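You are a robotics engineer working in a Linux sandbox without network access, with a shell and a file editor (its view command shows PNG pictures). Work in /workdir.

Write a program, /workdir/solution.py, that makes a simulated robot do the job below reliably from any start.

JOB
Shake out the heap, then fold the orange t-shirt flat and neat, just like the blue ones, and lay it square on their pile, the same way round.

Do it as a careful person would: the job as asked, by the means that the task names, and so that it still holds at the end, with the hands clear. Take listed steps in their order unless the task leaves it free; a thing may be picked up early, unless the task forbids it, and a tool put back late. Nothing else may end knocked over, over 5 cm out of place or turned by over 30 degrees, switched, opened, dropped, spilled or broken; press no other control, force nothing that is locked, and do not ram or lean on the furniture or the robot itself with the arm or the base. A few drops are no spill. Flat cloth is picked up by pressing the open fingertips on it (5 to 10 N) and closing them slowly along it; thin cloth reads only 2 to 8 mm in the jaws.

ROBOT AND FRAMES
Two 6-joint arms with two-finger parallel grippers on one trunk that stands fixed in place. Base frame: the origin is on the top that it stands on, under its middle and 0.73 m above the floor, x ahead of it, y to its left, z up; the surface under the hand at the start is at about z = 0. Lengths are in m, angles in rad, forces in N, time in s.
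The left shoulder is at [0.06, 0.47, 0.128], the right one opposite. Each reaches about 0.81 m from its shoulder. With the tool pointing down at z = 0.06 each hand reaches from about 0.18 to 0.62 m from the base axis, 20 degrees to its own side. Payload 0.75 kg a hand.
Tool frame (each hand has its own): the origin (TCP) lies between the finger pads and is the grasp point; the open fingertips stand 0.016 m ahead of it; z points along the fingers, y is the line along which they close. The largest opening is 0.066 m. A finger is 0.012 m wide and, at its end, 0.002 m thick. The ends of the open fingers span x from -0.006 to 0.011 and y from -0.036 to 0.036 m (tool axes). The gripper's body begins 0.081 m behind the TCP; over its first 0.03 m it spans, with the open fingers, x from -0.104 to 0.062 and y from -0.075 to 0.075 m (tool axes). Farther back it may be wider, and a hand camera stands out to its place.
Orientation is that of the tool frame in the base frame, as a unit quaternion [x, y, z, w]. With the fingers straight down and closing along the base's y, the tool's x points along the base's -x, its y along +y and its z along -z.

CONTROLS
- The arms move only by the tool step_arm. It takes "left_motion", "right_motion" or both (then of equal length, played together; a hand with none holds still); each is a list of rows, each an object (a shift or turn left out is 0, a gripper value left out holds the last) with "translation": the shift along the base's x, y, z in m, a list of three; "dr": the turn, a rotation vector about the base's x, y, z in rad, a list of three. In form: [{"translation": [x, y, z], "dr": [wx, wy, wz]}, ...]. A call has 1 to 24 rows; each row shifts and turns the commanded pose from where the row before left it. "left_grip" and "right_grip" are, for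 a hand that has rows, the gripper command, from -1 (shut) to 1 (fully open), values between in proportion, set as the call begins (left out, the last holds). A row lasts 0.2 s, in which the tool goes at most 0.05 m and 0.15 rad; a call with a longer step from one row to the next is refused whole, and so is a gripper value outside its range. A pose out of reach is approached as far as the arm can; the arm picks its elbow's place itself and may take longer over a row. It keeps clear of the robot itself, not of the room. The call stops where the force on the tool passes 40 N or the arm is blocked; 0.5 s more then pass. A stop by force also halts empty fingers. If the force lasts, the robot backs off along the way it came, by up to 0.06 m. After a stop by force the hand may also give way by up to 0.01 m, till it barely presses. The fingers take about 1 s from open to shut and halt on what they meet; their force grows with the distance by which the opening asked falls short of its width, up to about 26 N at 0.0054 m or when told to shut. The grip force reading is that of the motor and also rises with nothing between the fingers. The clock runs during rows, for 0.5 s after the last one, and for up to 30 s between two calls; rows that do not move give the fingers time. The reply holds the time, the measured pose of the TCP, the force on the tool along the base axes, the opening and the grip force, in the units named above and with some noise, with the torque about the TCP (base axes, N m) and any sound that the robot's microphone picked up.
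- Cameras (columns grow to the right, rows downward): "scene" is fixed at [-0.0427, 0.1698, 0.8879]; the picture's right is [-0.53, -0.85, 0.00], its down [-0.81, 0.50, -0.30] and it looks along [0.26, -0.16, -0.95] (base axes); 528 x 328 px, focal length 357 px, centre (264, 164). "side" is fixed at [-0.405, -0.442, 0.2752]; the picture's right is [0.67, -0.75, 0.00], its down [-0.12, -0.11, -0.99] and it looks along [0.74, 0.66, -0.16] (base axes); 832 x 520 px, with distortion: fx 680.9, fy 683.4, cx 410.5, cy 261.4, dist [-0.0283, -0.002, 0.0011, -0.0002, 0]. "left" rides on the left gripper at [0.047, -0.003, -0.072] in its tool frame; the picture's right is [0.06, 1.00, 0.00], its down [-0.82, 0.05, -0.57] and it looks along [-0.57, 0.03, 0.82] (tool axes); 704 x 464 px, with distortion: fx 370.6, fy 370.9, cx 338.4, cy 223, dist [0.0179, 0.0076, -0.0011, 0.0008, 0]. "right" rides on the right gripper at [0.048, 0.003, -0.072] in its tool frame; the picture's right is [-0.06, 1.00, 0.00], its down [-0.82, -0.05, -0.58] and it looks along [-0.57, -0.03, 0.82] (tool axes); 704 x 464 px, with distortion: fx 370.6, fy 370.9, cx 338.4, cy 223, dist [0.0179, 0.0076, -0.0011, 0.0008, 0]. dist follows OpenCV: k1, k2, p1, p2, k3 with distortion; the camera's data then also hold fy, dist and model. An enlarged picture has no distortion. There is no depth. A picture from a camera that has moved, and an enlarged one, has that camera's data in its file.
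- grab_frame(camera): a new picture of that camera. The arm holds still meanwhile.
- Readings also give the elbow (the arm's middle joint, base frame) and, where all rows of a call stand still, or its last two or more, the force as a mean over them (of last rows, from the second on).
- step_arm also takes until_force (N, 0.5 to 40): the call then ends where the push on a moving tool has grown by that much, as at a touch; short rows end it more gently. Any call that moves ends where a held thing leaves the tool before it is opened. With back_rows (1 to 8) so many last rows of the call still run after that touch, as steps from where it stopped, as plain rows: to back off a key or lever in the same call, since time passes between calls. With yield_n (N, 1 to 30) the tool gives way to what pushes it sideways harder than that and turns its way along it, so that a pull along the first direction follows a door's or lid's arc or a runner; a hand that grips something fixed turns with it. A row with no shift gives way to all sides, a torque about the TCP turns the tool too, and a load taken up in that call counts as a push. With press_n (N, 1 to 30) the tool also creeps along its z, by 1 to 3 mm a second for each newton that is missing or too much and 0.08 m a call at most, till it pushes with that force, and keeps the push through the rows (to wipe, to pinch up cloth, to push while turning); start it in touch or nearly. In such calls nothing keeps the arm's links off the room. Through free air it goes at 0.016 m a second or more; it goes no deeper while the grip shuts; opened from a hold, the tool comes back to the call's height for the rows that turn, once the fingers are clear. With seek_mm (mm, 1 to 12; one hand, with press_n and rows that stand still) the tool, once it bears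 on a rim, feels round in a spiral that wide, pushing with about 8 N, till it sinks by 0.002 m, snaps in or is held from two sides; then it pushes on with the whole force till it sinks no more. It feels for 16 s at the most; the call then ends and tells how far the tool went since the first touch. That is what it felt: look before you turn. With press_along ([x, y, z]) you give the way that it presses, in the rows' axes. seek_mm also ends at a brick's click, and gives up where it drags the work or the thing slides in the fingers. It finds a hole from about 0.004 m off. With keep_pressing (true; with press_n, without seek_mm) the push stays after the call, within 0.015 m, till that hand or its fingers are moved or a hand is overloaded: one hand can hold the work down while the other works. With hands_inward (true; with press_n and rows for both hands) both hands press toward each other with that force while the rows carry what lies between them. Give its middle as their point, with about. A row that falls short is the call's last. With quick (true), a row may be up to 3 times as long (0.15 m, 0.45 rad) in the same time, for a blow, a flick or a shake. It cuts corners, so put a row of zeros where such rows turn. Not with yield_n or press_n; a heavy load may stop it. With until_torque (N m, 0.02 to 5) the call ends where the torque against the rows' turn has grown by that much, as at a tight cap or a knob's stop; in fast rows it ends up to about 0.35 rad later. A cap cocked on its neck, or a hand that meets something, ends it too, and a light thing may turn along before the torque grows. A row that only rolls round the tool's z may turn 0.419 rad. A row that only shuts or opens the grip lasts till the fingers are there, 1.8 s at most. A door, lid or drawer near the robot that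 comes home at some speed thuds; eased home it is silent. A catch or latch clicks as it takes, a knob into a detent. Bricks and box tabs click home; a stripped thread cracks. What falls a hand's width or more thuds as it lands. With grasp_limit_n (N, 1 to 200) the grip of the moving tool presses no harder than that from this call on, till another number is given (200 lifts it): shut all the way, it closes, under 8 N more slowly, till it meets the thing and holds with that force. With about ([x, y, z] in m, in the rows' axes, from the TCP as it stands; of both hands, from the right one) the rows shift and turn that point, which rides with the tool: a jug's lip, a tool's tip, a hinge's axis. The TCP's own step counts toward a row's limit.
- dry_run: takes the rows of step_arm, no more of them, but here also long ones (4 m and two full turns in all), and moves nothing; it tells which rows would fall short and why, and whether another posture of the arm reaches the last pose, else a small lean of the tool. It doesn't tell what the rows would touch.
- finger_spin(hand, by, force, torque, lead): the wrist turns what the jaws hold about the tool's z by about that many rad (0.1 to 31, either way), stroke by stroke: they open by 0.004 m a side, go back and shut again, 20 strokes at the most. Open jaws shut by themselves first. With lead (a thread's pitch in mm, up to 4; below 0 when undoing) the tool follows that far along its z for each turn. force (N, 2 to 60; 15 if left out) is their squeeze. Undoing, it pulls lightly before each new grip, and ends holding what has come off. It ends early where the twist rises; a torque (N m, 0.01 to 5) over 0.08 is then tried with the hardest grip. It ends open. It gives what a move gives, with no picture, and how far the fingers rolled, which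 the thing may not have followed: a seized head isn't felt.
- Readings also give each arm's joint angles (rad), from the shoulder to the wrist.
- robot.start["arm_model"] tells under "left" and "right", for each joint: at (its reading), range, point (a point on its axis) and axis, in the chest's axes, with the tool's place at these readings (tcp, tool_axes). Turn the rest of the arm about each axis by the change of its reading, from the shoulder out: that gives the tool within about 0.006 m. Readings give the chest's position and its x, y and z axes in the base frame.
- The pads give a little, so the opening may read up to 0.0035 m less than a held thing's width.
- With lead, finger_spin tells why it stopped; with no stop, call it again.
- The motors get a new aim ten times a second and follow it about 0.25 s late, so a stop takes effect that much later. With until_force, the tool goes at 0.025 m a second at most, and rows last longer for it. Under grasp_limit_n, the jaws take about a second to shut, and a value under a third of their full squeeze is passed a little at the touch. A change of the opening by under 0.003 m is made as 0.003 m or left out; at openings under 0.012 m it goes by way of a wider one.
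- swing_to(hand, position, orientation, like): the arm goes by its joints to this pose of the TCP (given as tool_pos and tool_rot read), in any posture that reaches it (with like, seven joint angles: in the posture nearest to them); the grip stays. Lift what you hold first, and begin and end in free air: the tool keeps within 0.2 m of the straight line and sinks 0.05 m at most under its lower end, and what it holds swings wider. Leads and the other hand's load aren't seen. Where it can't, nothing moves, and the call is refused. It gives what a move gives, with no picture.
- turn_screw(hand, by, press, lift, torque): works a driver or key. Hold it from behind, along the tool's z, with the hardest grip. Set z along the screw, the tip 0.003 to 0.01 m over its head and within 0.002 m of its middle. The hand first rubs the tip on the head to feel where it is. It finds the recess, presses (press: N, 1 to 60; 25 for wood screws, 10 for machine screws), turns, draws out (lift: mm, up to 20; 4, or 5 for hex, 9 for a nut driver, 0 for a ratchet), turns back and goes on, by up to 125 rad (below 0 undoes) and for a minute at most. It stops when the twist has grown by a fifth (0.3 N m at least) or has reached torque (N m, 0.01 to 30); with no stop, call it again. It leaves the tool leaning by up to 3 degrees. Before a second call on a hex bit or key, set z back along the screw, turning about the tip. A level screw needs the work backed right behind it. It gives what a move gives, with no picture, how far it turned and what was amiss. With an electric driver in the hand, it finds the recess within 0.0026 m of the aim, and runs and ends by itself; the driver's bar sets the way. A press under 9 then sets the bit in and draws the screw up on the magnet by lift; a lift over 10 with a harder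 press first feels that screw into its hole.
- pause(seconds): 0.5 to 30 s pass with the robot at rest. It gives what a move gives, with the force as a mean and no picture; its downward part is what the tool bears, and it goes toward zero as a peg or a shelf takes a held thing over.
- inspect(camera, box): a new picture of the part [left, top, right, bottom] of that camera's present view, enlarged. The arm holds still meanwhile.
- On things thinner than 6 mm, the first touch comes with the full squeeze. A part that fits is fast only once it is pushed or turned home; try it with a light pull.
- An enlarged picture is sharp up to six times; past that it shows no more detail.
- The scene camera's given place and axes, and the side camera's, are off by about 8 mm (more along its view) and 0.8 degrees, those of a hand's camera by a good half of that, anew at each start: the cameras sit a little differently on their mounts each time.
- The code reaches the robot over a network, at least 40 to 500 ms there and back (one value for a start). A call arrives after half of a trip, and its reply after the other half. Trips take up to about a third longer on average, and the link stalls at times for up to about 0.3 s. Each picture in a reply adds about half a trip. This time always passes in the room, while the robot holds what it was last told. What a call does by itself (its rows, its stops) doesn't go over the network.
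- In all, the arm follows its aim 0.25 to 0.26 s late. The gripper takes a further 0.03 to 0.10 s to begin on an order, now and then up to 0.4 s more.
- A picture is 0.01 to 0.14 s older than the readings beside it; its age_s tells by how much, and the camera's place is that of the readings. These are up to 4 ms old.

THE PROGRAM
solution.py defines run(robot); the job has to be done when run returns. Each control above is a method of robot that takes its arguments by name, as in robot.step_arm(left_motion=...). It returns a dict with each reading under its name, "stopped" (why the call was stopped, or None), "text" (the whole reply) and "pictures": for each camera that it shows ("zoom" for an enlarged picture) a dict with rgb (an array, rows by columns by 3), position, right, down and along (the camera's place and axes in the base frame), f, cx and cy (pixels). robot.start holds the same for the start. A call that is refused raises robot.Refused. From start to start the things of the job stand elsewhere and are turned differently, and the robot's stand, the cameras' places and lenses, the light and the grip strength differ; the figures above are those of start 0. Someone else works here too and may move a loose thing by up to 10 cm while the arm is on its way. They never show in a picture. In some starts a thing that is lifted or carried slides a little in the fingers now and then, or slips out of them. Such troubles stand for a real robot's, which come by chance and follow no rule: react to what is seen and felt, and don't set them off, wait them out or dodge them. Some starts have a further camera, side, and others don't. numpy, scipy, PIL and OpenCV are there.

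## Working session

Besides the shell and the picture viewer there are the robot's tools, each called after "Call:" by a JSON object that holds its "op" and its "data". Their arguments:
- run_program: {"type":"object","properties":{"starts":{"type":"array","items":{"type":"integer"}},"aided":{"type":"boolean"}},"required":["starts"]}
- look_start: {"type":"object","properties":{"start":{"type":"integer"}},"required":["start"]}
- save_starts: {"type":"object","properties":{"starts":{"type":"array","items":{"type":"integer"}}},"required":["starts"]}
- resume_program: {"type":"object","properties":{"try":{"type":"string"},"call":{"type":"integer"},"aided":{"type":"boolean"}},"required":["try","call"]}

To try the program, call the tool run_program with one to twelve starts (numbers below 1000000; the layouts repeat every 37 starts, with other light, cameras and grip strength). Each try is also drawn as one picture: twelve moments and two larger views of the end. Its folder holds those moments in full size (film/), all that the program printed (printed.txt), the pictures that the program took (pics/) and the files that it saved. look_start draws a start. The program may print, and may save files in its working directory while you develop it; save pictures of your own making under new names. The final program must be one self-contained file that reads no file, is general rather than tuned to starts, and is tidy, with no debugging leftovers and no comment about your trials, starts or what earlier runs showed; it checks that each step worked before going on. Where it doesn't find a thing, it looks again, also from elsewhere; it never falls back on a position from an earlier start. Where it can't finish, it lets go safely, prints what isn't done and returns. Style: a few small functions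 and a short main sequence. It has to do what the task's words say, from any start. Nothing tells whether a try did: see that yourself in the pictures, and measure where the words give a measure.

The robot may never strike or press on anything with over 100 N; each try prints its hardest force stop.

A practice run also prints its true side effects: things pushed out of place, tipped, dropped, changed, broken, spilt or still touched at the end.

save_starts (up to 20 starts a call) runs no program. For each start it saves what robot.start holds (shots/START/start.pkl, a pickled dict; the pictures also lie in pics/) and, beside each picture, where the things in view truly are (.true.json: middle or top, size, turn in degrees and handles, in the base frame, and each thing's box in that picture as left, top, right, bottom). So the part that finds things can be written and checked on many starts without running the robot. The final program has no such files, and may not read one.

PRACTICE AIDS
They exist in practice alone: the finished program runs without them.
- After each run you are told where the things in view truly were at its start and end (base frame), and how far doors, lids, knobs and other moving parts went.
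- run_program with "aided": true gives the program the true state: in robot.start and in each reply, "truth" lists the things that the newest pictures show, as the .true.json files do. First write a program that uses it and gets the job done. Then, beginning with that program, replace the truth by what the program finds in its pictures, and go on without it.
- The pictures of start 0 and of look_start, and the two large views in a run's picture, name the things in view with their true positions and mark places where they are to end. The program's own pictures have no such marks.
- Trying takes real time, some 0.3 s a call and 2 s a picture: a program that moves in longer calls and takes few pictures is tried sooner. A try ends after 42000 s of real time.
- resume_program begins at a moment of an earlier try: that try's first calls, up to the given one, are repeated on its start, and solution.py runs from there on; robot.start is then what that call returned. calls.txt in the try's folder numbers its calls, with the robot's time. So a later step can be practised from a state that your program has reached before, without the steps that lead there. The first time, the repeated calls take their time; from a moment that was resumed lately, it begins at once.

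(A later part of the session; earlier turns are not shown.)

View /workdir/runs/004_start22/film.png

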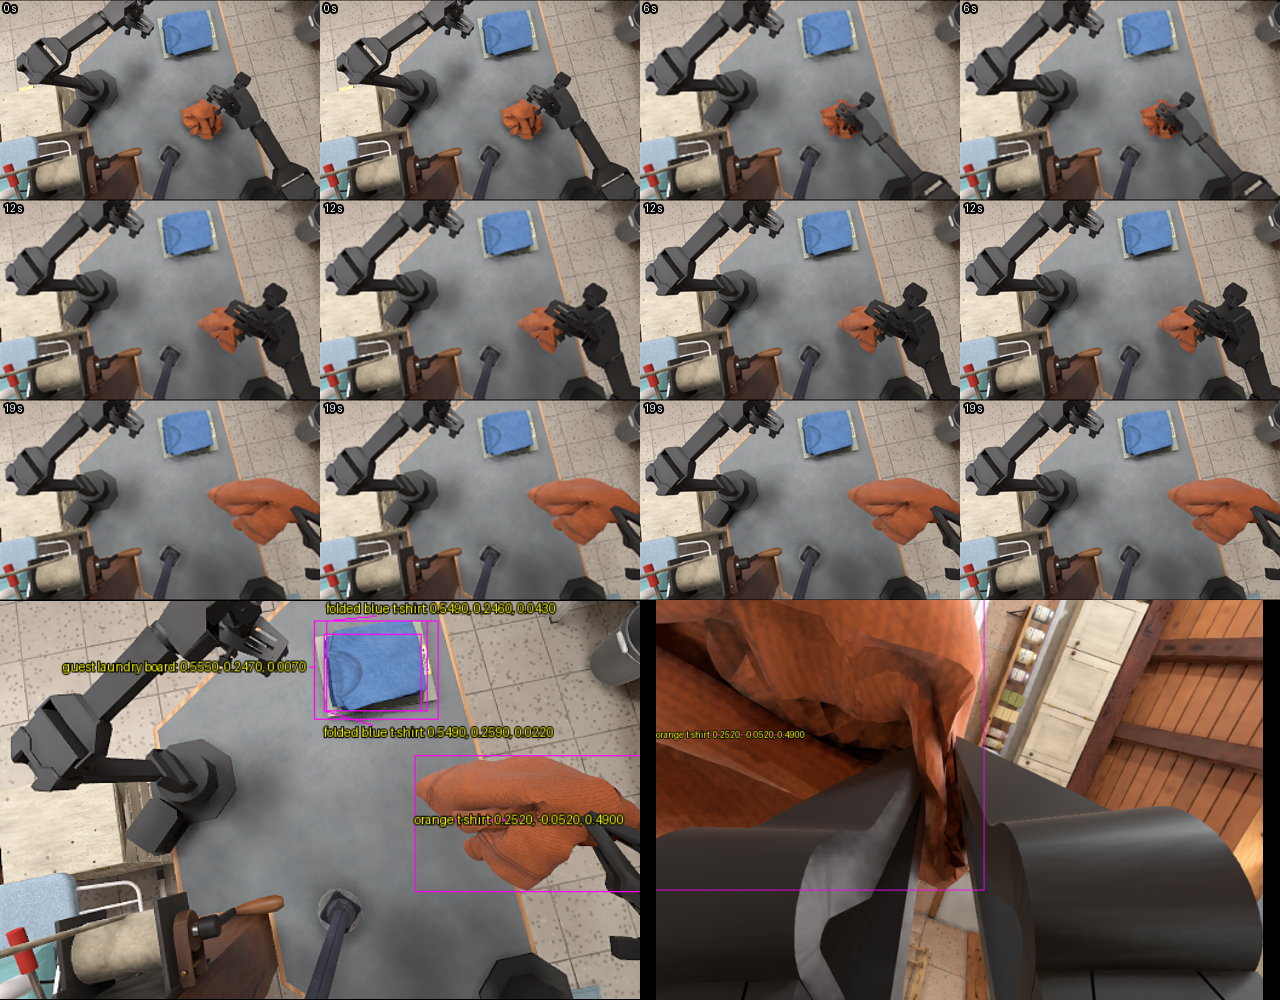

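```bash
cd /workdir; python3 -c "
import cv2,numpy as np
a=[cv2.imread(f'runs/004_start22/pics/{s}.png') for s in ('010_side','014_side')]
cv2.imwrite('pics/m0.png',np.hstack(a))
import pickle
np.set_printoptions(precision=3,suppress=True)
for s in range(0,40,3):
    p=pickle.load(open(f'shots/{s}/start.pkl','rb'))['pictures']
    print(s,p['side']['position'],p['side']['along'],p['side']['f'],p['left']['f'],p['left']['cx'],p['left']['cy'],p['left'].get('dist'),p['left']['rgb'].shape, p['left'].get('model'))
"; ps aux | head -20
```

```text
0 [-0.405 -0.442  0.275] [ 0.737  0.656 -0.162] 680.9 370.6 338.4 223.0 [ 0.018  0.008 -0.001  0.001  0.   ] (464, 704, 3) radial
3 [0.96  0.196 0.375] [-0.967  0.001 -0.256] 680.9 370.6 338.4 223.0 [ 0.018  0.008 -0.001  0.001  0.   ] (464, 704, 3) radial
6 [0.928 0.159 0.472] [-0.927  0.03  -0.375] 680.9 370.6 338.4 223.0 [ 0.018  0.008 -0.001  0.001  0.   ] (464, 704, 3) radial
9 [0.929 0.007 0.354] [-0.959 -0.201 -0.202] 680.9 370.6 338.4 223.0 [ 0.018  0.008 -0.001  0.001  0.   ] (464, 704, 3) radial
12 [ 0.886 -0.009  0.463] [-0.923 -0.059 -0.381] 680.9 370.6 338.4 223.0 [ 0.018  0.008 -0.001  0.001  0.   ] (464, 704, 3) radial
15 [0.939 0.376 0.407] [-0.924 -0.261 -0.279] 680.9 370.6 338.4 223.0 [ 0.018  0.008 -0.001  0.001  0.   ] (464, 704, 3) radial
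18 [0.84  0.426 0.349] [-0.881 -0.414 -0.227] 680.9 370.6 338.4 223.0 [ 0.018  0.008 -0.001  0.001  0.   ] (464, 704, 3) radial
21 [-0.298  1.067  0.368] [ 0.451 -0.875 -0.177] 680.9 370.6 338.4 223.0 [ 0.018  0.008 -0.001  0.001  0.   ] (464, 704, 3) radial
24 [-0.202 -0.659  0.359] [ 0.34   0.9   -0.274] 680.9 370.6 338.4 223.0 [ 0.018  0.008 -0.001  0.001  0.   ] (464, 704, 3) radial
27 [-0.123 -0.531  0.361] [ 0.34   0.893 -0.294] 680.9 370.6 338.4 223.0 [ 0.018  0.008 -0.001  0.001  0.   ] (464, 704, 3) radial
30 [-0.042  0.758  0.371] [ 0.223 -0.943 -0.247] 680.9 370.6 338.4 223.0 [ 0.018  0.008 -0.001  0.001  0.   ] (464, 704, 3) radial
33 [0.923 0.066 0.357] [-0.958  0.135 -0.253] 680.9 370.6 338.4 223.0 [ 0.018  0.008 -0.001  0.001  0.   ] (464, 704, 3) radial
36 [-0.168 -0.47   0.455] [ 0.414  0.808 -0.418] 680.9 370.6 338.4 223.0 [ 0.018  0.008 -0.001  0.001  0.   ] (464, 704, 3) radial
39 [0.93  0.281 0.306] [-0.975 -0.134 -0.177] 680.9 370.6 338.4 223.0 [ 0.018  0.008 -0.001  0.001  0.   ] (464, 704, 3) radial
USER       PID %CPU %MEM    VSZ   RSS TTY      STAT START   TIME COMMAND
root         1  0.3  0.3  64708 12568 ?        S<Ll 04:59   0:02 /process_api --firecracker-init --addr 0.0.0.0:2024 --max-ws-buffer-size 32768 --block-local-connections --log-vsock-port 5002 --control-vsock-port 5001 --listen-vsock-port 2024 --tcp-readiness-only --auth-required
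root         2  0.0  0.0      0     0 ?        S    04:59   0:00 [kthreadd]
root         3  0.0  0.0      0     0 ?        S    04:59   0:00 [pool_workqueue_release]
root         4  0.0  0.0      0     0 ?        I<   04:59   0:00 [kworker/R-rcu_gp]
root         5  0.0  0.0      0     0 ?        I<   04:59   0:00 [kworker/R-sync_wq]
root         6  0.0  0.0      0     0 ?        I<   04:59   0:00 [kworker/R-kvfree_rcu_reclaim]
root         7  0.0  0.0      0     0 ?        I<   04:59   0:00 [kworker/R-slub_flushwq]
root         8  0.0  0.0      0     0 ?        I<   04:59   0:00 [kworker/R-netns]
root        10  0.0  0.0      0     0 ?        I<   04:59   0:00 [kworker/0:0H-kblockd]
root        12  0.0  0.0      0     0 ?        I    04:59   0:00 [kworker/u8:0-events_unbound]
root        13  0.0  0.0      0     0 ?        I<   04:59   0:00 [kworker/R-mm_percpu_wq]
root        14  0.0  0.0      0     0 ?        S    04:59   0:00 [ksoftirqd/0]
root        15  0.0  0.0      0     0 ?        I    04:59   0:00 [rcu_preempt]
root        16  0.0  0.0      0     0 ?        S    04:59   0:00 [rcu_exp_par_gp_kthread_worker/0]
root        17  0.0  0.0      0     0 ?        S    04:59   0:00 [rcu_exp_gp_kthread_worker]
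root        18  0.0  0.0      0     0 ?        S    04:59   0:00 [migration/0]
root        19  0.0  0.0      0     0 ?        I<   04:59   0:00 [kworker/R-vmap_drain]
root        20  0.0  0.0      0     0 ?        I<   04:59   0:00 [kworker/R-vmap_drain_helpers]
root        21  0.0  0.0      0     0 ?        S    04:59   0:00 [cpuhp/0]
```

View /workdir/pics/m0.png

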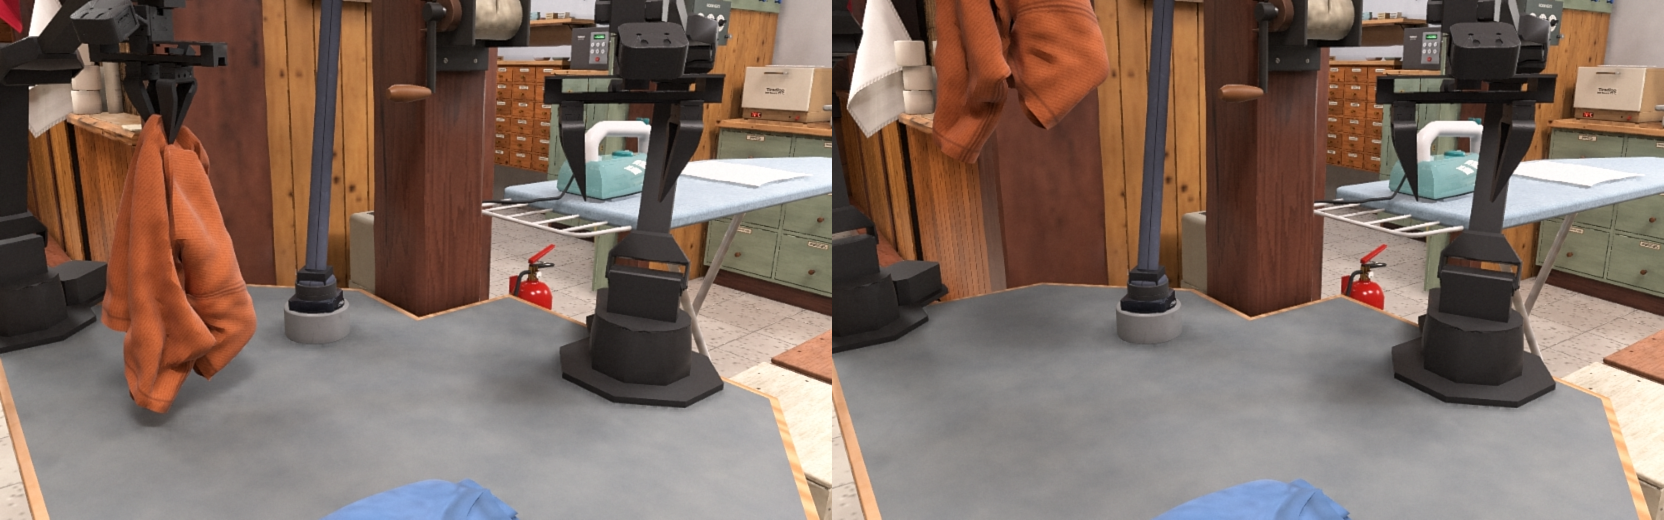

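```bash
cd /workdir; mkdir -p dev; cat > solution.py <<'E'
import numpy as np, time, os, sys, pickle
from scipy.spatial.transform import Rotation as Rot
np.set_printoptions(precision=4,suppress=True)
SH={'left':np.array([0.06,0.47,0.128]),'right':np.array([0.06,-0.47,0.128])}
def att(yaw,tilt=0): return Rot.from_euler('ZY',[yaw,np.pi-tilt])
def az(h,p): return np.arctan2(p[1]-SH[h][1],p[0]-SH[h][0])
def run(robot):
    S={'r':robot.start}; log=[]
    aim={h:(np.array(robot.start[h+'_tool_pos']),Rot.from_quat(robot.start[h+'_tool_rot'])) for h in SH}
    t0=time.time(); print('begin',t0)
    def show(tag,h):
        r=S['r']; print(tag,h,'t',r['time_s'],'aim',aim[h][0],'err',(np.array(r[h+'_tool_pos'])-aim[h][0])*1000,np.degrees((Rot.from_quat(r[h+'_tool_rot'])*aim[h][1].inv()).as_rotvec()).round(1),'z',r[h+'_tool_pos'][2],'F',r[h+'_ft_force'],'gap',r[h+'_finger_gap'],r['stopped'],'wall',round(time.time()-t0,1))
    def mv(h,p,R=None,grip=None,step=0.045,n=1,**k):
        R=aim[h][1] if R is None else R
        d=np.array(p)-aim[h][0]; w=(R*aim[h][1].inv()).as_rotvec(); n=max(n,int(np.ceil(max(np.linalg.norm(d)/step,np.linalg.norm(w)/0.14))))
        a={h+'_motion':[{'translation':(d/n).tolist(),'dr':(w/n).tolist()}]*n}
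        if grip is not None: a[h+'_grip']=grip
        S['r']=robot.step_arm(**a,**k); aim[h]=(np.array(p,float),R); show('mv',h)
    def pic(c,tag):
        r=robot.grab_frame(camera=c); log.append((tag,c,r['pictures'][c],{k:v for k,v in S['r'].items() if k!='pictures'},r.get('truth')))
    def zoom(P,tag,k=4):
        p=robot.start['pictures']['scene']; d=np.array(P)-p['position']; z=d@p['along']; u=p['cx']+p['f']*(d@p['right'])/z; v=p['cy']+p['f']*(d@p['down'])/z
        w,hh=264/k,164/k; u=np.clip(u,w,528-w); v=np.clip(v,hh,328-hh)
        r=robot.inspect(camera='scene',box=[int(u-w),int(v-hh),int(u+w),int(v+hh)]); log.append((tag,'zoom',r['pictures']['zoom'],{k:v for k,v in S['r'].items() if k!='pictures'},None))
    for i in range(6): mv('left',aim['left'][0]+[0,0,0.002])
    mv('left',[0.3,0.5,0.25],att(0)); mv('right',[0.3,-0.5,0.25],att(0))
    pic('scene','clear'); zoom([0.25,0.15,0],'clear',2); zoom([0.5,0.2,0],'clear',2); zoom([0.2,-0.15,0],'clear',2); zoom([0.25,0.2,0],'clear',5)
    for p,y,t in (([0.36,0.3,0.3],-0.5,0),([0.42,0.25,0.25],-0.5,-0.3),([0.2,0.25,0.3],-1.0,0),([0.3,0.15,0.3],0.5,0),([0.3,0.15,0.3],-2.5,0)):
        mv('left',p,att(y,t)); pic('left','look')
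    for h,p,dy,t in (('left',[0.2,0.25],0,0),('left',[0.13,0.13],1.5,0),('left',[0.15,0.15],0,0.6),('right',[0.15,0.15],0,0.6)):
        if h=='right':
            mv('left',[0.3,0.5,0.25],att(0)); 
            for q,y,tt in (([0.25,-0.25,0.3],1.2,0),([0.25,-0.1,0.3],1.5,-0.2)):
                mv(h,q,att(y,tt)); pic(h,'look')
        mv(h,[*p,0.2],att(az(h,p)+dy,t),grip=0.2)
        mv(h,[*p,0.04]); pic(h,'near')
        mv(h,[*p,-0.01],step=0.01,until_force=4); print(S['r']['text'].split('\n')[0], S['r']['stopped'])
        zoom([*p,0],'touch')
        mv(h,aim[h][0],n=4,press_n=7,press_along=[0,0,-1]); print([l for l in S['r']['text'].split('\n') if not l.startswith(('left_','right_','chest'))])
        mv(h,aim[h][0],n=2,grip=-1); zoom([*p,0],'shut'); pic(h,'shut')
        mv(h,[*p,0.2])
    pickle.dump(log,open('log.pkl','wb')); print('end',time.time())
E
```

```text
(no output)
```

Call:
{"op": "run_program", "data": {"starts": [0,3,5,12,16,26], "aided": true}}

```text
start 0: the program ran to its end; ended at 100 s after 68 calls; force stops 1, the hardest at 40 N; side effects: none; picture: runs/005_start0/film.png
truly, at the start (base frame, m): orange t-shirt middle [0.138, -0.108, 0.036], its own corners (two of the hem, then the upper outer ends) [[0.186, -0.167, 0.002], [0.117, -0.121, 0.002], [0.201, -0.022, 0.001], [0.121, -0.205, 0.001]], the middle of its top edge [0.114, -0.001, 0.001], 17% lying open; folded blue t-shirt middle [0.492, 0.158, 0.043], turned 62.0 degrees; folded blue t-shirt middle [0.481, 0.166, 0.022], turned 59.0 degrees; guest laundry board middle [0.498, 0.161, 0.007], turned 60.0 degrees
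truly, at the end (base frame, m): orange t-shirt middle [0.138, -0.108, 0.036], its own corners (two of the hem, then the upper outer ends) [[0.186, -0.167, 0.002], [0.117, -0.121, 0.002], [0.201, -0.022, 0.001], [0.121, -0.205, 0.001]], the middle of its top edge [0.114, -0.001, 0.001], 17% lying open; folded blue t-shirt middle [0.492, 0.158, 0.043], turned 62.0 degrees; airer winch crank middle [-0.155, 0.127, 0.426], turned to 0.0 degrees (shut 0.0, open 1440.0); folded blue t-shirt middle [0.481, 0.166, 0.022], turned 59.0 degrees; guest laundry board middle [0.498, 0.161, 0.007], turned 60.0 degrees
truly, parts that move: airer winch crank turns from 0 (shut) to 1440 (open) degrees: 0 at the start, 0 to 0 on the way, 0 at the end
F [0.5, -1.4, 5.3] gap 0.0394 None wall 77.5
mv left t 70.3 aim [ 0.15  0.15 -0.01] err [ 1.1  3.4 40.5] [-1.2 -0.7 -0.7] z 0.0305 F [2.9, 0.3, 5.9] gap 0.0394 None wall 81.7
time_s: 70.3 None
mv left t 72.2 aim [ 0.15  0.15 -0.01] err [ 0.7  3.6 37.5] [-1.  -0.5 -0.5] z 0.0275 F [2.4, 2.1, 4.3] gap 0.0394 None wall 84.1
['time_s: 72.2', "left hand out of reach, approached as far as the arm can: row 2 (row 2: the arm can't take that pose from this posture; short by 0.0 m and 0.0 rad)", "left joints allow a turn about the tool's z of: [2.967, -6.109]", 'stops so far: 1, the hardest at 40 N']
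mv left t 74.1 aim [ 0.15  0.15 -0.01] err [ 0.7  3.3 37. ] [-1.  -0.6 -0.3] z 0.027 F [0.3, 3.7, 3.1] gap 0.0 None wall 86.0
mv left t 77.2 aim [0.15 0.15 0.2 ] err [ 0.8  3.6 23.7] [ 0.4 -0.  -0.6] z 0.2237 F [-0.3, -3.3, -5.6] gap 0.0 None wall 90.3
mv left t 80.4 aim [0.3  0.5  0.25] err [-0.1  1.1 32.5] [-0.7 -1.1 -0.9] z 0.2825 F [-6.1, -2.4, -6.7] gap 0.0 None wall 93.6
mv right t 83.1 aim [ 0.25 -0.25  0.3 ] err [ 2.8 -3.6  3.8] [-0.1  1.  -0.5] z 0.3038 F [-4.7, -6.5, -8.0] gap 0.066 None wall 96.6
mv right t 85.5 aim [ 0.25 -0.1   0.3 ] err [ 2.9 -0.7  0. ] [-0.4  1.  -0.5] z 0.3 F [-8.1, -17.0, -12.6] gap 0.066 None wall 99.8
mv right t 88.4 aim [0.15 0.15 0.2 ] err [ 4.7 -2.8 -0.5] [-1.1  0.9  0.4] z 0.1995 F [-1.6, -7.1, 0.7] gap 0.04 None wall 103.5
mv right t 90.0 aim [0.15 0.15 0.04] err [ 3.4 -3.6  2.2] [-0.6  0.6  0.2] z 0.0422 F [0.8, 2.7, 3.6] gap 0.04 None wall 105.3
mv right t 92.9 aim [ 0.15  0.15 -0.01] err [ 3.7 -2.8 31.1] [-0.4  0.7 -0.1] z 0.0211 F [-0.1, 0.4, -0.8] gap 0.04 stopped in row 4 (right hand): the force on the tool changed by as much as was asked; the commanded pose now lies on the row's line, as far along as the tool got wall 108.8
time_s: 92.9 stopped in row 4 (right hand): the force on the tool changed by as much as was asked; the commanded pose now lies on the row's line, as far along as the tool got
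mv right t 95.2 aim [ 0.15  0.15 -0.01] err [ 2.7 -3.2 31. ] [-0.6  0.7  0.6] z 0.021 F [0.6, 3.1, 6.7] gap 0.04 None wall 111.7
['time_s: 95.2', "right joints allow a turn about the tool's z of: [3.142, -2.967]", 'stops so far: 1, the hardest at 40 N']
mv right t 96.9 aim [ 0.15  0.15 -0.01] err [-3.3 -2.2 30.6] [-0.4  1.2  0.8] z 0.0206 F [-1.4, 2.5, 4.7] gap 0.0 None wall 113.8
mv right t 100.0 aim [0.15 0.15 0.2 ] err [ 2.1 -1.1  4.8] [-2.4  1.4  0.8] z 0.2048 F [-1.1, -7.2, -6.0] gap 0.0 None wall 118.5
end 1798953208.6371064

start 3: the program ran to its end; ended at 81 s after 68 calls; force stops 1, the hardest at 53 N; side effects: none; picture: runs/005_start3/film.png
truly, at the start (base frame, m): orange t-shirt middle [0.208, -0.038, 0.036], its own corners (two of the hem, then the upper outer ends) [[0.257, -0.096, 0.002], [0.188, -0.05, 0.002], [0.271, 0.049, 0.001], [0.192, -0.134, 0.001]], the middle of its top edge [0.184, 0.07, 0.001], 17% lying open; folded blue t-shirt middle [0.555, 0.255, 0.043], turned 45.0 degrees; folded blue t-shirt middle [0.555, 0.267, 0.022], turned 43.0 degrees; guest laundry board middle [0.561, 0.256, 0.007], turned 44.0 degrees
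truly, at the end (base frame, m): orange t-shirt middle [0.208, -0.038, 0.036], its own corners (two of the hem, then the upper outer ends) [[0.257, -0.096, 0.002], [0.188, -0.05, 0.002], [0.271, 0.049, 0.001], [0.192, -0.134, 0.001]], the middle of its top edge [0.184, 0.07, 0.001], 17% lying open; airer winch crank middle [-0.084, 0.197, 0.426], turned to 0.0 degrees (shut 0.0, open 1440.0); folded blue t-shirt middle [0.555, 0.255, 0.043], turned 45.0 degrees; folded blue t-shirt middle [0.555, 0.267, 0.022], turned 43.0 degrees
truly, parts that move: airer winch crank turns from 0 (shut) to 1440 (open) degrees: 0 at the start, 0 to 0 on the way, 0 at the end
[-2.9  1.1 25.5] [-0.9  0.8 -0.3] z 0.0655 F [0.2, -0.1, 6.1] gap 0.04 None wall 64.0
mv left t 56.3 aim [ 0.15  0.15 -0.01] err [-4.  -1.4 35.3] [-0.6  0.7 -0.5] z 0.0253 F [1.7, 0.5, 3.0] gap 0.04 None wall 67.6
time_s: 56.3 None
mv left t 58.0 aim [ 0.15  0.15 -0.01] err [-3.6 -2.  30.4] [-0.6  0.2 -0.2] z 0.0204 F [2.0, 23.7, 30.6] gap 0.0399 None wall 70.3
['time_s: 58.0', "left joints allow a turn about the tool's z of: [0.698, -6.109]"]
mv left t 59.2 aim [ 0.15  0.15 -0.01] err [-15.5  -6.5  31.1] [-1.   1.1 -1. ] z 0.0211 F [2.5, -3.5, 0.9] gap 0.0142 stopped in row 1 (left hand): the force on the tool passed its limit at 53 N (the readings are from after the stop); the commanded pose is now the measured one wall 71.9
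mv left t 62.0 aim [0.15 0.15 0.2 ] err [-16.6  -5.9  21. ] [ 0.1  1.4 -1.2] z 0.221 F [0.0, -3.2, -5.1] gap 0.0142 None wall 75.7
mv left t 64.8 aim [0.3  0.5  0.25] err [-18.4  -9.9  30.5] [-1.8 -1.3 -0.5] z 0.2805 F [-5.4, -2.0, -6.3] gap 0.0142 None wall 79.0
mv right t 67.3 aim [ 0.25 -0.25  0.3 ] err [ 0.9 -5.4  4.3] [ 0.4  1.2 -0.8] z 0.3043 F [-5.2, -6.4, -9.4] gap 0.066 None wall 81.5
mv right t 69.0 aim [ 0.25 -0.1   0.3 ] err [ 3.3 -5.5  4.7] [ 0.4  1.5 -1. ] z 0.3047 F [-7.8, -14.8, -11.2] gap 0.066 None wall 84.0
mv right t 71.3 aim [0.15 0.15 0.2 ] err [-0.3 -5.2  1.9] [-0.2  1.2  0.2] z 0.2019 F [0.2, 2.3, 3.6] gap 0.04 None wall 86.8
mv right t 72.7 aim [0.15 0.15 0.04] err [-2.1 -6.4  5. ] [0.2 1.1 0.4] z 0.045 F [1.2, 2.9, 3.8] gap 0.04 None wall 88.3
mv right t 75.0 aim [ 0.15  0.15 -0.01] err [-1.8 -6.  29.7] [0.3 0.8 0.8] z 0.0197 F [-0.1, 0.6, -1.0] gap 0.04 stopped in row 4 (right hand): the force on the tool changed by as much as was asked; the commanded pose now lies on the row's line, as far along as the tool got wall 91.8
time_s: 75.0 stopped in row 4 (right hand): the force on the tool changed by as much as was asked; the commanded pose now lies on the row's line, as far along as the tool got
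mv right t 76.7 aim [ 0.15  0.15 -0.01] err [-1.7 -5.7 29.9] [0.5 1.1 0.7] z 0.0199 F [-0.1, 3.1, 4.4] gap 0.04 None wall 94.1
['time_s: 76.7', "right joints allow a turn about the tool's z of: [3.142, -2.967]", 'stops so far: 1, the hardest at 53 N']
mv right t 78.3 aim [ 0.15  0.15 -0.01] err [ 1. -6. 29.] [0.7 1.1 0.2] z 0.019 F [0.7, 3.3, 4.3] gap 0.0 None wall 95.7
mv right t 80.5 aim [0.15 0.15 0.2 ] err [ 1.1 -4.3  2.3] [-1.9  1.5  0.3] z 0.2023 F [0.0, -3.4, -6.5] gap 0.0 None wall 99.1
end 1798953189.3602269

start 5: the program ran to its end; ended at 80 s after 68 calls; force stops 0; side effects: none; picture: runs/005_start5/film.png
truly, at the start (base frame, m): orange t-shirt middle [0.23, -0.033, 0.036], its own corners (two of the hem, then the upper outer ends) [[0.182, 0.025, 0.002], [0.25, -0.021, 0.002], [0.167, -0.12, 0.001], [0.247, 0.064, 0.001]], the middle of its top edge [0.254, -0.141, 0.001], 18% lying open; folded blue t-shirt middle [0.555, 0.254, 0.043], turned 34.0 degrees; folded blue t-shirt middle [0.56, 0.27, 0.022], turned 32.0 degrees; guest laundry board middle [0.561, 0.254, 0.007], turned 33.0 degrees
truly, at the end (base frame, m): orange t-shirt middle [0.23, -0.033, 0.036], its own corners (two of the hem, then the upper outer ends) [[0.182, 0.025, 0.002], [0.25, -0.021, 0.002], [0.167, -0.12, 0.001], [0.247, 0.064, 0.001]], the middle of its top edge [0.254, -0.141, 0.001], 18% lying open; airer winch crank middle [-0.084, 0.197, 0.426], turned to 0.0 degrees (shut 0.0, open 1440.0); folded blue t-shirt middle [0.555, 0.254, 0.043], turned 34.0 degrees; folded blue t-shirt middle [0.56, 0.27, 0.022], turned 32.0 degrees; guest laundry board middle [0.561, 0.254, 0.007], turned 33.0 degrees
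truly, parts that move: airer winch crank turns from 0 (shut) to 1440 (open) degrees: 0 at the start, 0 to 0 on the way, 0 at the end
 0.15 -0.01] err [-0.6 -1.1 35.4] [-1.2 -0.4 -0.2] z 0.0254 F [-1.1, 1.8, 4.0] gap 0.04 stopped in row 5 (left hand): the force on the tool changed by as much as was asked; the commanded pose now lies on the row's line, as far along as the tool got wall 66.8
time_s: 56.1 stopped in row 5 (left hand): the force on the tool changed by as much as was asked; the commanded pose now lies on the row's line, as far along as the tool got
mv left t 57.8 aim [ 0.15  0.15 -0.01] err [ 0.1 -4.2 35.4] [-2.4 -0.8 -0.4] z 0.0254 F [-2.9, 9.3, 20.4] gap 0.04 None wall 69.4
['time_s: 57.8', "left joints allow a turn about the tool's z of: [3.491, -3.491]"]
mv left t 59.5 aim [ 0.15  0.15 -0.01] err [-6.7 -6.1 34.8] [-2.4 -0.5 -1.3] z 0.0248 F [-5.4, 4.0, 12.0] gap 0.0 None wall 71.3
mv left t 61.5 aim [0.15 0.15 0.2 ] err [ 1.6 -2.8 16.8] [ 0.2 -0.4 -0.3] z 0.2168 F [1.7, -0.9, -6.9] gap 0.0 None wall 74.5
mv left t 64.4 aim [0.3  0.5  0.25] err [-3.1 -6.5 26.1] [-0.5 -1.8 -0.8] z 0.2761 F [-6.1, -0.9, -8.4] gap 0.0 None wall 77.5
mv right t 66.8 aim [ 0.25 -0.25  0.3 ] err [-1.   0.5  4.5] [-0.2  1.5 -0.6] z 0.3045 F [-6.1, -6.1, -9.3] gap 0.0661 None wall 79.9
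mv right t 68.5 aim [ 0.25 -0.1   0.3 ] err [ 0.  -3.9  2.1] [-0.4  1.3 -1. ] z 0.3021 F [-8.1, -16.7, -12.6] gap 0.0661 None wall 82.4
mv right t 70.7 aim [0.15 0.15 0.2 ] err [ 1.3 -3.2 -0.8] [-0.6  1.5  0.2] z 0.1992 F [-1.3, -6.3, -0.1] gap 0.04 None wall 85.3
mv right t 72.2 aim [0.15 0.15 0.04] err [ 1.2 -2.   3.6] [ 0.   1.2 -0.1] z 0.0436 F [0.0, 4.3, 3.9] gap 0.04 None wall 86.9
mv right t 74.5 aim [ 0.15  0.15 -0.01] err [ 1.1 -2.1 28.2] [0.3 1.1 0.2] z 0.0182 F [-0.5, -3.4, 1.3] gap 0.04 stopped in row 4 (right hand): the force on the tool changed by as much as was asked; the commanded pose now lies on the row's line, as far along as the tool got wall 90.6
time_s: 74.5 stopped in row 4 (right hand): the force on the tool changed by as much as was asked; the commanded pose now lies on the row's line, as far along as the tool got
mv right t 76.1 aim [ 0.15  0.15 -0.01] err [ 1.6  0.4 28.8] [1.2 1.3 0. ] z 0.0188 F [0.5, 3.4, 3.5] gap 0.04 None wall 92.7
['time_s: 76.1', "right joints allow a turn about the tool's z of: [2.967, -2.967]"]
mv right t 77.8 aim [ 0.15  0.15 -0.01] err [ 1.3  0.2 27.9] [ 1.1  1.2 -0.1] z 0.0179 F [0.0, 3.6, 3.9] gap 0.0 None wall 94.1
mv right t 79.9 aim [0.15 0.15 0.2 ] err [ 1.4  2.1 -3. ] [-1.6  1.7  0.1] z 0.197 F [0.0, -4.4, -6.0] gap 0.0 None wall 97.2
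end 1798953187.05188

start 12: the program ran to its end; ended at 81 s after 68 calls; force stops 0; side effects: none; picture: runs/005_start12/film.png
truly, at the start (base frame, m): orange t-shirt middle [0.144, -0.097, 0.036], its own corners (two of the hem, then the upper outer ends) [[0.061, -0.08, 0.004], [0.142, -0.009, 0.001], [0.199, -0.084, 0.009], [0.158, -0.121, 0.001]], the middle of its top edge [0.191, -0.126, 0.015], 15% lying open; folded blue t-shirt middle [0.503, 0.169, 0.043], turned 37.0 degrees; folded blue t-shirt middle [0.508, 0.186, 0.022], turned 35.0 degrees; guest laundry board middle [0.509, 0.17, 0.007], turned 36.0 degrees
truly, at the end (base frame, m): orange t-shirt middle [0.144, -0.097, 0.036], its own corners (two of the hem, then the upper outer ends) [[0.061, -0.08, 0.004], [0.142, -0.009, 0.001], [0.199, -0.084, 0.009], [0.158, -0.121, 0.001]], the middle of its top edge [0.191, -0.126, 0.015], 15% lying open; folded blue t-shirt middle [0.508, 0.186, 0.022], turned 35.0 degrees; folded blue t-shirt middle [0.503, 0.169, 0.043], turned 37.0 degrees; airer winch crank middle [-0.155, 0.127, 0.426], turned to 0.0 degrees (shut 0.0, open 1440.0); guest laundry board middle [0.509, 0.17, 0.007], turned 36.0 degrees
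truly, parts that move: airer winch crank turns from 0 (shut) to 1440 (open) degrees: 0 at the start, 0 to 0 on the way, 0 at the end
 59.7
mv left t 53.3 aim [0.15 0.15 0.2 ] err [-0.2 -6.3 19.1] [-0.3  1.2 -0.9] z 0.2191 F [0.2, -8.5, 5.0] gap 0.0401 None wall 63.0
mv left t 54.8 aim [0.15 0.15 0.04] err [-1.6 -5.3 28.3] [-1.7  0.9 -1.3] z 0.0683 F [-0.2, -2.0, 5.3] gap 0.0401 None wall 64.8
mv left t 57.3 aim [ 0.15  0.15 -0.01] err [-0.4 -5.1 42.5] [-1.6  0.7 -1.1] z 0.0325 F [2.4, 0.2, 1.4] gap 0.0401 None wall 68.5
time_s: 57.3 None
mv left t 59.0 aim [ 0.15  0.15 -0.01] err [ 0.4 -4.9 31.6] [-0.8  0.8 -1.1] z 0.0216 F [0.1, 0.2, 0.0] gap 0.0401 None wall 70.7
['time_s: 59.0', "left joints allow a turn about the tool's z of: [1.047, -5.585]"]
mv left t 60.5 aim [ 0.15  0.15 -0.01] err [ 0.4 -4.9 31.5] [-0.9  1.  -0.7] z 0.0215 F [0.9, 1.9, 0.8] gap 0.0 None wall 72.2
mv left t 62.0 aim [0.15 0.15 0.2 ] err [   0.4   -4.8 -178.5] [-0.8  1.  -0.9] z 0.0215 F [1.1, -2.1, -0.3] gap 0.0 None wall 74.8
mv left t 65.2 aim [0.3  0.5  0.25] err [  -3.2   -7.6 -181. ] [-1.6 -0.5 -0.7] z 0.069 F [-6.9, -1.6, -3.1] gap 0.0 None wall 77.8
mv right t 67.7 aim [ 0.25 -0.25  0.3 ] err [ 2.5 -1.   2.8] [-0.2  1.  -0.9] z 0.3028 F [-4.8, -6.5, -8.3] gap 0.066 None wall 80.7
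mv right t 69.4 aim [ 0.25 -0.1   0.3 ] err [ 2.  -1.9 -0.4] [-0.5  0.7 -0.8] z 0.2996 F [-7.8, -15.7, -10.7] gap 0.066 None wall 83.3
mv right t 71.7 aim [0.15 0.15 0.2 ] err [ 2.8 -1.3  1.5] [-1.5  1.1  0.4] z 0.2015 F [-0.2, -4.3, 2.5] gap 0.0401 None wall 86.4
mv right t 73.1 aim [0.15 0.15 0.04] err [ 0.6 -0.1  3. ] [-1.   0.9  0.1] z 0.043 F [1.0, 2.4, 4.5] gap 0.0401 None wall 88.1
mv right t 75.2 aim [ 0.15  0.15 -0.01] err [ 0.4 -0.5 33.4] [-1.1  1.   0.2] z 0.0234 F [0.0, -5.1, -1.2] gap 0.0401 stopped in row 3 (right hand): the force on the tool changed by as much as was asked; the commanded pose now lies on the row's line, as far along as the tool got wall 91.0
time_s: 75.2 stopped in row 3 (right hand): the force on the tool changed by as much as was asked; the commanded pose now lies on the row's line, as far along as the tool got
mv right t 76.9 aim [ 0.15  0.15 -0.01] err [ 0.4 -0.4 33.4] [-1.   0.9  0.4] z 0.0234 F [0.3, 3.4, 10.6] gap 0.0398 None wall 93.6
['time_s: 76.9', "right joints allow a turn about the tool's z of: [2.967, -2.967]"]
mv right t 78.5 aim [ 0.15  0.15 -0.01] err [ 1.8 -0.4 31.7] [-0.8  0.8  0.2] z 0.0217 F [0.1, -6.2, 3.3] gap 0.0 None wall 95.6
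mv right t 80.7 aim [0.15 0.15 0.2 ] err [1.5 2.6 7.7] [-2.6  1.2  0.3] z 0.2077 F [-1.0, -7.4, -5.2] gap 0.0 None wall 99.0
end 1798953185.7712665

start 16: the program ran to its end; ended at 73 s after 68 calls; force stops 0; side effects: none; picture: runs/005_start16/film.png
truly, at the start (base frame, m): orange t-shirt middle [0.215, -0.026, 0.036], its own corners (two of the hem, then the upper outer ends) [[0.132, -0.009, 0.004], [0.213, 0.061, 0.001], [0.27, -0.013, 0.009], [0.229, -0.051, 0.001]], the middle of its top edge [0.261, -0.056, 0.015], 15% lying open; folded blue t-shirt middle [0.546, 0.241, 0.043], turned 53.0 degrees; folded blue t-shirt middle [0.537, 0.252, 0.022], turned 50.0 degrees; guest laundry board middle [0.552, 0.243, 0.007], turned 51.0 degrees
truly, at the end (base frame, m): orange t-shirt middle [0.215, -0.026, 0.036], its own corners (two of the hem, then the upper outer ends) [[0.132, -0.009, 0.004], [0.213, 0.061, 0.001], [0.27, -0.013, 0.009], [0.229, -0.051, 0.001]], the middle of its top edge [0.261, -0.056, 0.015], 15% lying open; airer winch crank middle [-0.084, 0.197, 0.426], turned to 0.0 degrees (shut 0.0, open 1440.0); folded blue t-shirt middle [0.546, 0.241, 0.043], turned 53.0 degrees; folded blue t-shirt middle [0.537, 0.252, 0.022], turned 50.0 degrees
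truly, parts that move: airer winch crank turns from 0 (shut) to 1440 (open) degrees: 0 at the start, 0 to 0 on the way, 0 at the end
left t 49.6 aim [0.15 0.15 0.04] err [ 1.3 -3.1 21.9] [-1.5 -0.2 -0.3] z 0.0619 F [0.2, -0.6, 4.8] gap 0.0399 None wall 60.8
mv left t 51.7 aim [ 0.15  0.15 -0.01] err [ 2.3 -3.2 39.3] [-1.4 -0.3  0.2] z 0.0293 F [2.1, -1.6, 6.4] gap 0.0399 None wall 63.7
time_s: 51.7 None
mv left t 52.6 aim [ 0.15  0.15 -0.01] err [ 1.7 -3.3 37.8] [-1.4 -0.3  0.1] z 0.0278 F [2.1, 0.4, 6.4] gap 0.0399 None wall 65.1
['time_s: 52.6', "left hand out of reach, approached as far as the arm can: row 1 (row 1: the arm can't take that pose from this posture; short by 0.0 m and 0.0 rad)", "left joints allow a turn about the tool's z of: [2.967, -6.109]"]
mv left t 54.0 aim [ 0.15  0.15 -0.01] err [ 1.7 -3.1 37. ] [-1.4 -0.2  0.2] z 0.027 F [2.6, -0.3, 4.3] gap 0.0 None wall 66.3
mv left t 55.8 aim [0.15 0.15 0.2 ] err [ 1.1 -3.3 22. ] [ 0.2  0.2 -0.5] z 0.222 F [-1.2, -3.1, -5.4] gap 0.0 None wall 69.2
mv left t 58.6 aim [0.3  0.5  0.25] err [-0.4 -5.7 32.5] [-0.6 -1.4 -0.6] z 0.2825 F [-5.9, -1.1, -7.1] gap 0.0 None wall 72.1
mv right t 61.0 aim [ 0.25 -0.25  0.3 ] err [-1.9 -3.   3. ] [-0.6  1.8 -0.6] z 0.303 F [-6.7, -7.2, -10.1] gap 0.0659 None wall 74.7
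mv right t 62.5 aim [ 0.25 -0.1   0.3 ] err [-1.8 -5.1  2. ] [-0.5  1.5 -1.1] z 0.302 F [-8.5, -16.8, -13.8] gap 0.0659 None wall 77.2
mv right t 64.7 aim [0.15 0.15 0.2 ] err [-0.4 -7.1  1.4] [-0.8  1.3  0.2] z 0.2014 F [-0.2, -1.7, 2.8] gap 0.0399 None wall 80.1
mv right t 66.0 aim [0.15 0.15 0.04] err [ 0.9 -3.8  4.7] [-0.5  1.2  0.2] z 0.0447 F [1.5, 3.5, 4.0] gap 0.0399 None wall 81.7
mv right t 68.2 aim [ 0.15  0.15 -0.01] err [ 0.4 -5.  29.4] [-0.1  1.2  0.2] z 0.0194 F [-1.0, -5.6, 0.4] gap 0.0399 stopped in row 4 (right hand): the force on the tool changed by as much as was asked; the commanded pose now lies on the row's line, as far along as the tool got wall 85.0
time_s: 68.2 stopped in row 4 (right hand): the force on the tool changed by as much as was asked; the commanded pose now lies on the row's line, as far along as the tool got
mv right t 69.7 aim [ 0.15  0.15 -0.01] err [ 0.8 -2.3 29.2] [0.7 1.1 0.2] z 0.0192 F [0.1, 3.1, 5.1] gap 0.0399 None wall 87.1
['time_s: 69.7', "right joints allow a turn about the tool's z of: [3.142, -2.967]"]
mv right t 71.0 aim [ 0.15  0.15 -0.01] err [ 1.3 -2.  29.3] [0.7 0.8 0.2] z 0.0193 F [1.4, 4.2, 4.0] gap 0.0 None wall 88.4
mv right t 73.0 aim [0.15 0.15 0.2 ] err [ 0.3 -0.1  3.7] [-1.5  1.4  0.3] z 0.2037 F [-0.5, -8.7, -6.9] gap 0.0 None wall 91.7
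end 1798953177.3575988

start 26: the program ran to its end; ended at 87 s after 68 calls; force stops 0; side effects: none; picture: runs/005_start26/film.png
truly, at the start (base frame, m): orange t-shirt middle [0.23, -0.033, 0.036], its own corners (two of the hem, then the upper outer ends) [[0.182, 0.025, 0.002], [0.25, -0.021, 0.002], [0.167, -0.12, 0.001], [0.247, 0.064, 0.001]], the middle of its top edge [0.254, -0.141, 0.001], 18% lying open; folded blue t-shirt middle [0.554, 0.233, 0.043], turned 60.0 degrees; folded blue t-shirt middle [0.543, 0.241, 0.022], turned 57.0 degrees; guest laundry board middle [0.559, 0.236, 0.007], turned 58.0 degrees
truly, at the end (base frame, m): orange t-shirt middle [0.23, -0.033, 0.036], its own corners (two of the hem, then the upper outer ends) [[0.182, 0.025, 0.002], [0.25, -0.021, 0.002], [0.167, -0.12, 0.001], [0.247, 0.064, 0.001]], the middle of its top edge [0.254, -0.141, 0.001], 18% lying open; airer winch crank middle [-0.084, 0.197, 0.426], turned to 0.0 degrees (shut 0.0, open 1440.0); folded blue t-shirt middle [0.554, 0.233, 0.043], turned 60.0 degrees; folded blue t-shirt middle [0.543, 0.241, 0.022], turned 57.0 degrees
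truly, parts that move: airer winch crank turns from 0 (shut) to 1440 (open) degrees: 0 at the start, 0 to 0 on the way, 0 at the end
ll 67.0
mv left t 58.3 aim [0.15 0.15 0.04] err [-0.9 -2.2 27.4] [-1.2 -0.1 -0.5] z 0.0674 F [0.5, -0.1, 6.5] gap 0.04 None wall 68.7
mv left t 61.1 aim [ 0.15  0.15 -0.01] err [-0.6 -2.6 38.2] [-1.2 -0.2 -0.3] z 0.0282 F [1.3, -0.2, 5.4] gap 0.04 None wall 72.3
time_s: 61.1 None
mv left t 62.5 aim [ 0.15  0.15 -0.01] err [-1.1 -2.9 36.2] [-1.2 -0.3 -0.4] z 0.0262 F [2.2, -1.3, 5.9] gap 0.04 None wall 74.0
['time_s: 62.5', "left hand out of reach, approached as far as the arm can: row 1 (row 1: the arm can't take that pose from this posture; short by 0.0 m and 0.0 rad)", "left joints allow a turn about the tool's z of: [2.967, -6.109]"]
mv left t 64.2 aim [ 0.15  0.15 -0.01] err [-1.3 -2.8 36.1] [-1.2 -0.2 -0.2] z 0.0261 F [1.0, 0.1, 2.4] gap 0.0 None wall 75.8
mv left t 66.7 aim [0.15 0.15 0.2 ] err [-2.  -2.7 21.1] [ 0.2  0.2 -0.7] z 0.2211 F [1.7, -2.9, -6.2] gap 0.0 None wall 79.4
mv left t 69.7 aim [0.3  0.5  0.25] err [-4.6 -4.3 33. ] [-0.7 -1.3 -0.8] z 0.283 F [-6.0, -1.5, -6.6] gap 0.0 None wall 82.8
mv right t 72.5 aim [ 0.25 -0.25  0.3 ] err [-0.4 -0.9  4.1] [-0.3  1.6 -0.2] z 0.3041 F [-3.8, -4.4, -4.9] gap 0.066 None wall 86.0
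mv right t 74.4 aim [ 0.25 -0.1   0.3 ] err [ 6.   7.4 -1.7] [ 2.5 -0.2 -0.1] z 0.2983 F [-10.8, -25.5, -29.4] gap 0.066 None wall 88.6
mv right t 77.3 aim [0.15 0.15 0.2 ] err [5.  5.1 0.6] [ 2.5 -0.6 -0.5] z 0.2006 F [0.0, -3.5, 2.4] gap 0.04 None wall 92.3
mv right t 78.8 aim [0.15 0.15 0.04] err [3.5 5.8 1.3] [ 2.9 -0.8 -0.7] z 0.0413 F [1.1, 2.9, 4.4] gap 0.04 None wall 94.0
mv right t 80.7 aim [ 0.15  0.15 -0.01] err [ 3.1  6.1 42.4] [ 3.1 -1.2 -0.3] z 0.0324 F [0.9, 0.9, -0.2] gap 0.04 stopped in row 2 (right hand): the force on the tool changed by as much as was asked; the commanded pose now lies on the row's line, as far along as the tool got wall 96.8
time_s: 80.7 stopped in row 2 (right hand): the force on the tool changed by as much as was asked; the commanded pose now lies on the row's line, as far along as the tool got
mv right t 82.5 aim [ 0.15  0.15 -0.01] err [ 3.   5.8 42.3] [ 3.3 -1.2 -0.2] z 0.0323 F [-0.1, 4.6, 11.4] gap 0.04 None wall 99.6
['time_s: 82.5', "right joints allow a turn about the tool's z of: [2.967, -2.967]"]
mv right t 84.1 aim [ 0.15  0.15 -0.01] err [ 6.9  5.4 42.3] [ 3.3 -1.3 -0.4] z 0.0323 F [0.6, -2.2, 4.5] gap 0.0 None wall 101.5
mv right t 86.5 aim [0.15 0.15 0.2 ] err [ 3.1  9.5 24.7] [ 1.7 -0.9 -0.2] z 0.2247 F [-0.5, -12.1, -5.2] gap 0.0 None wall 105.4
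end 1798953196.045735
```

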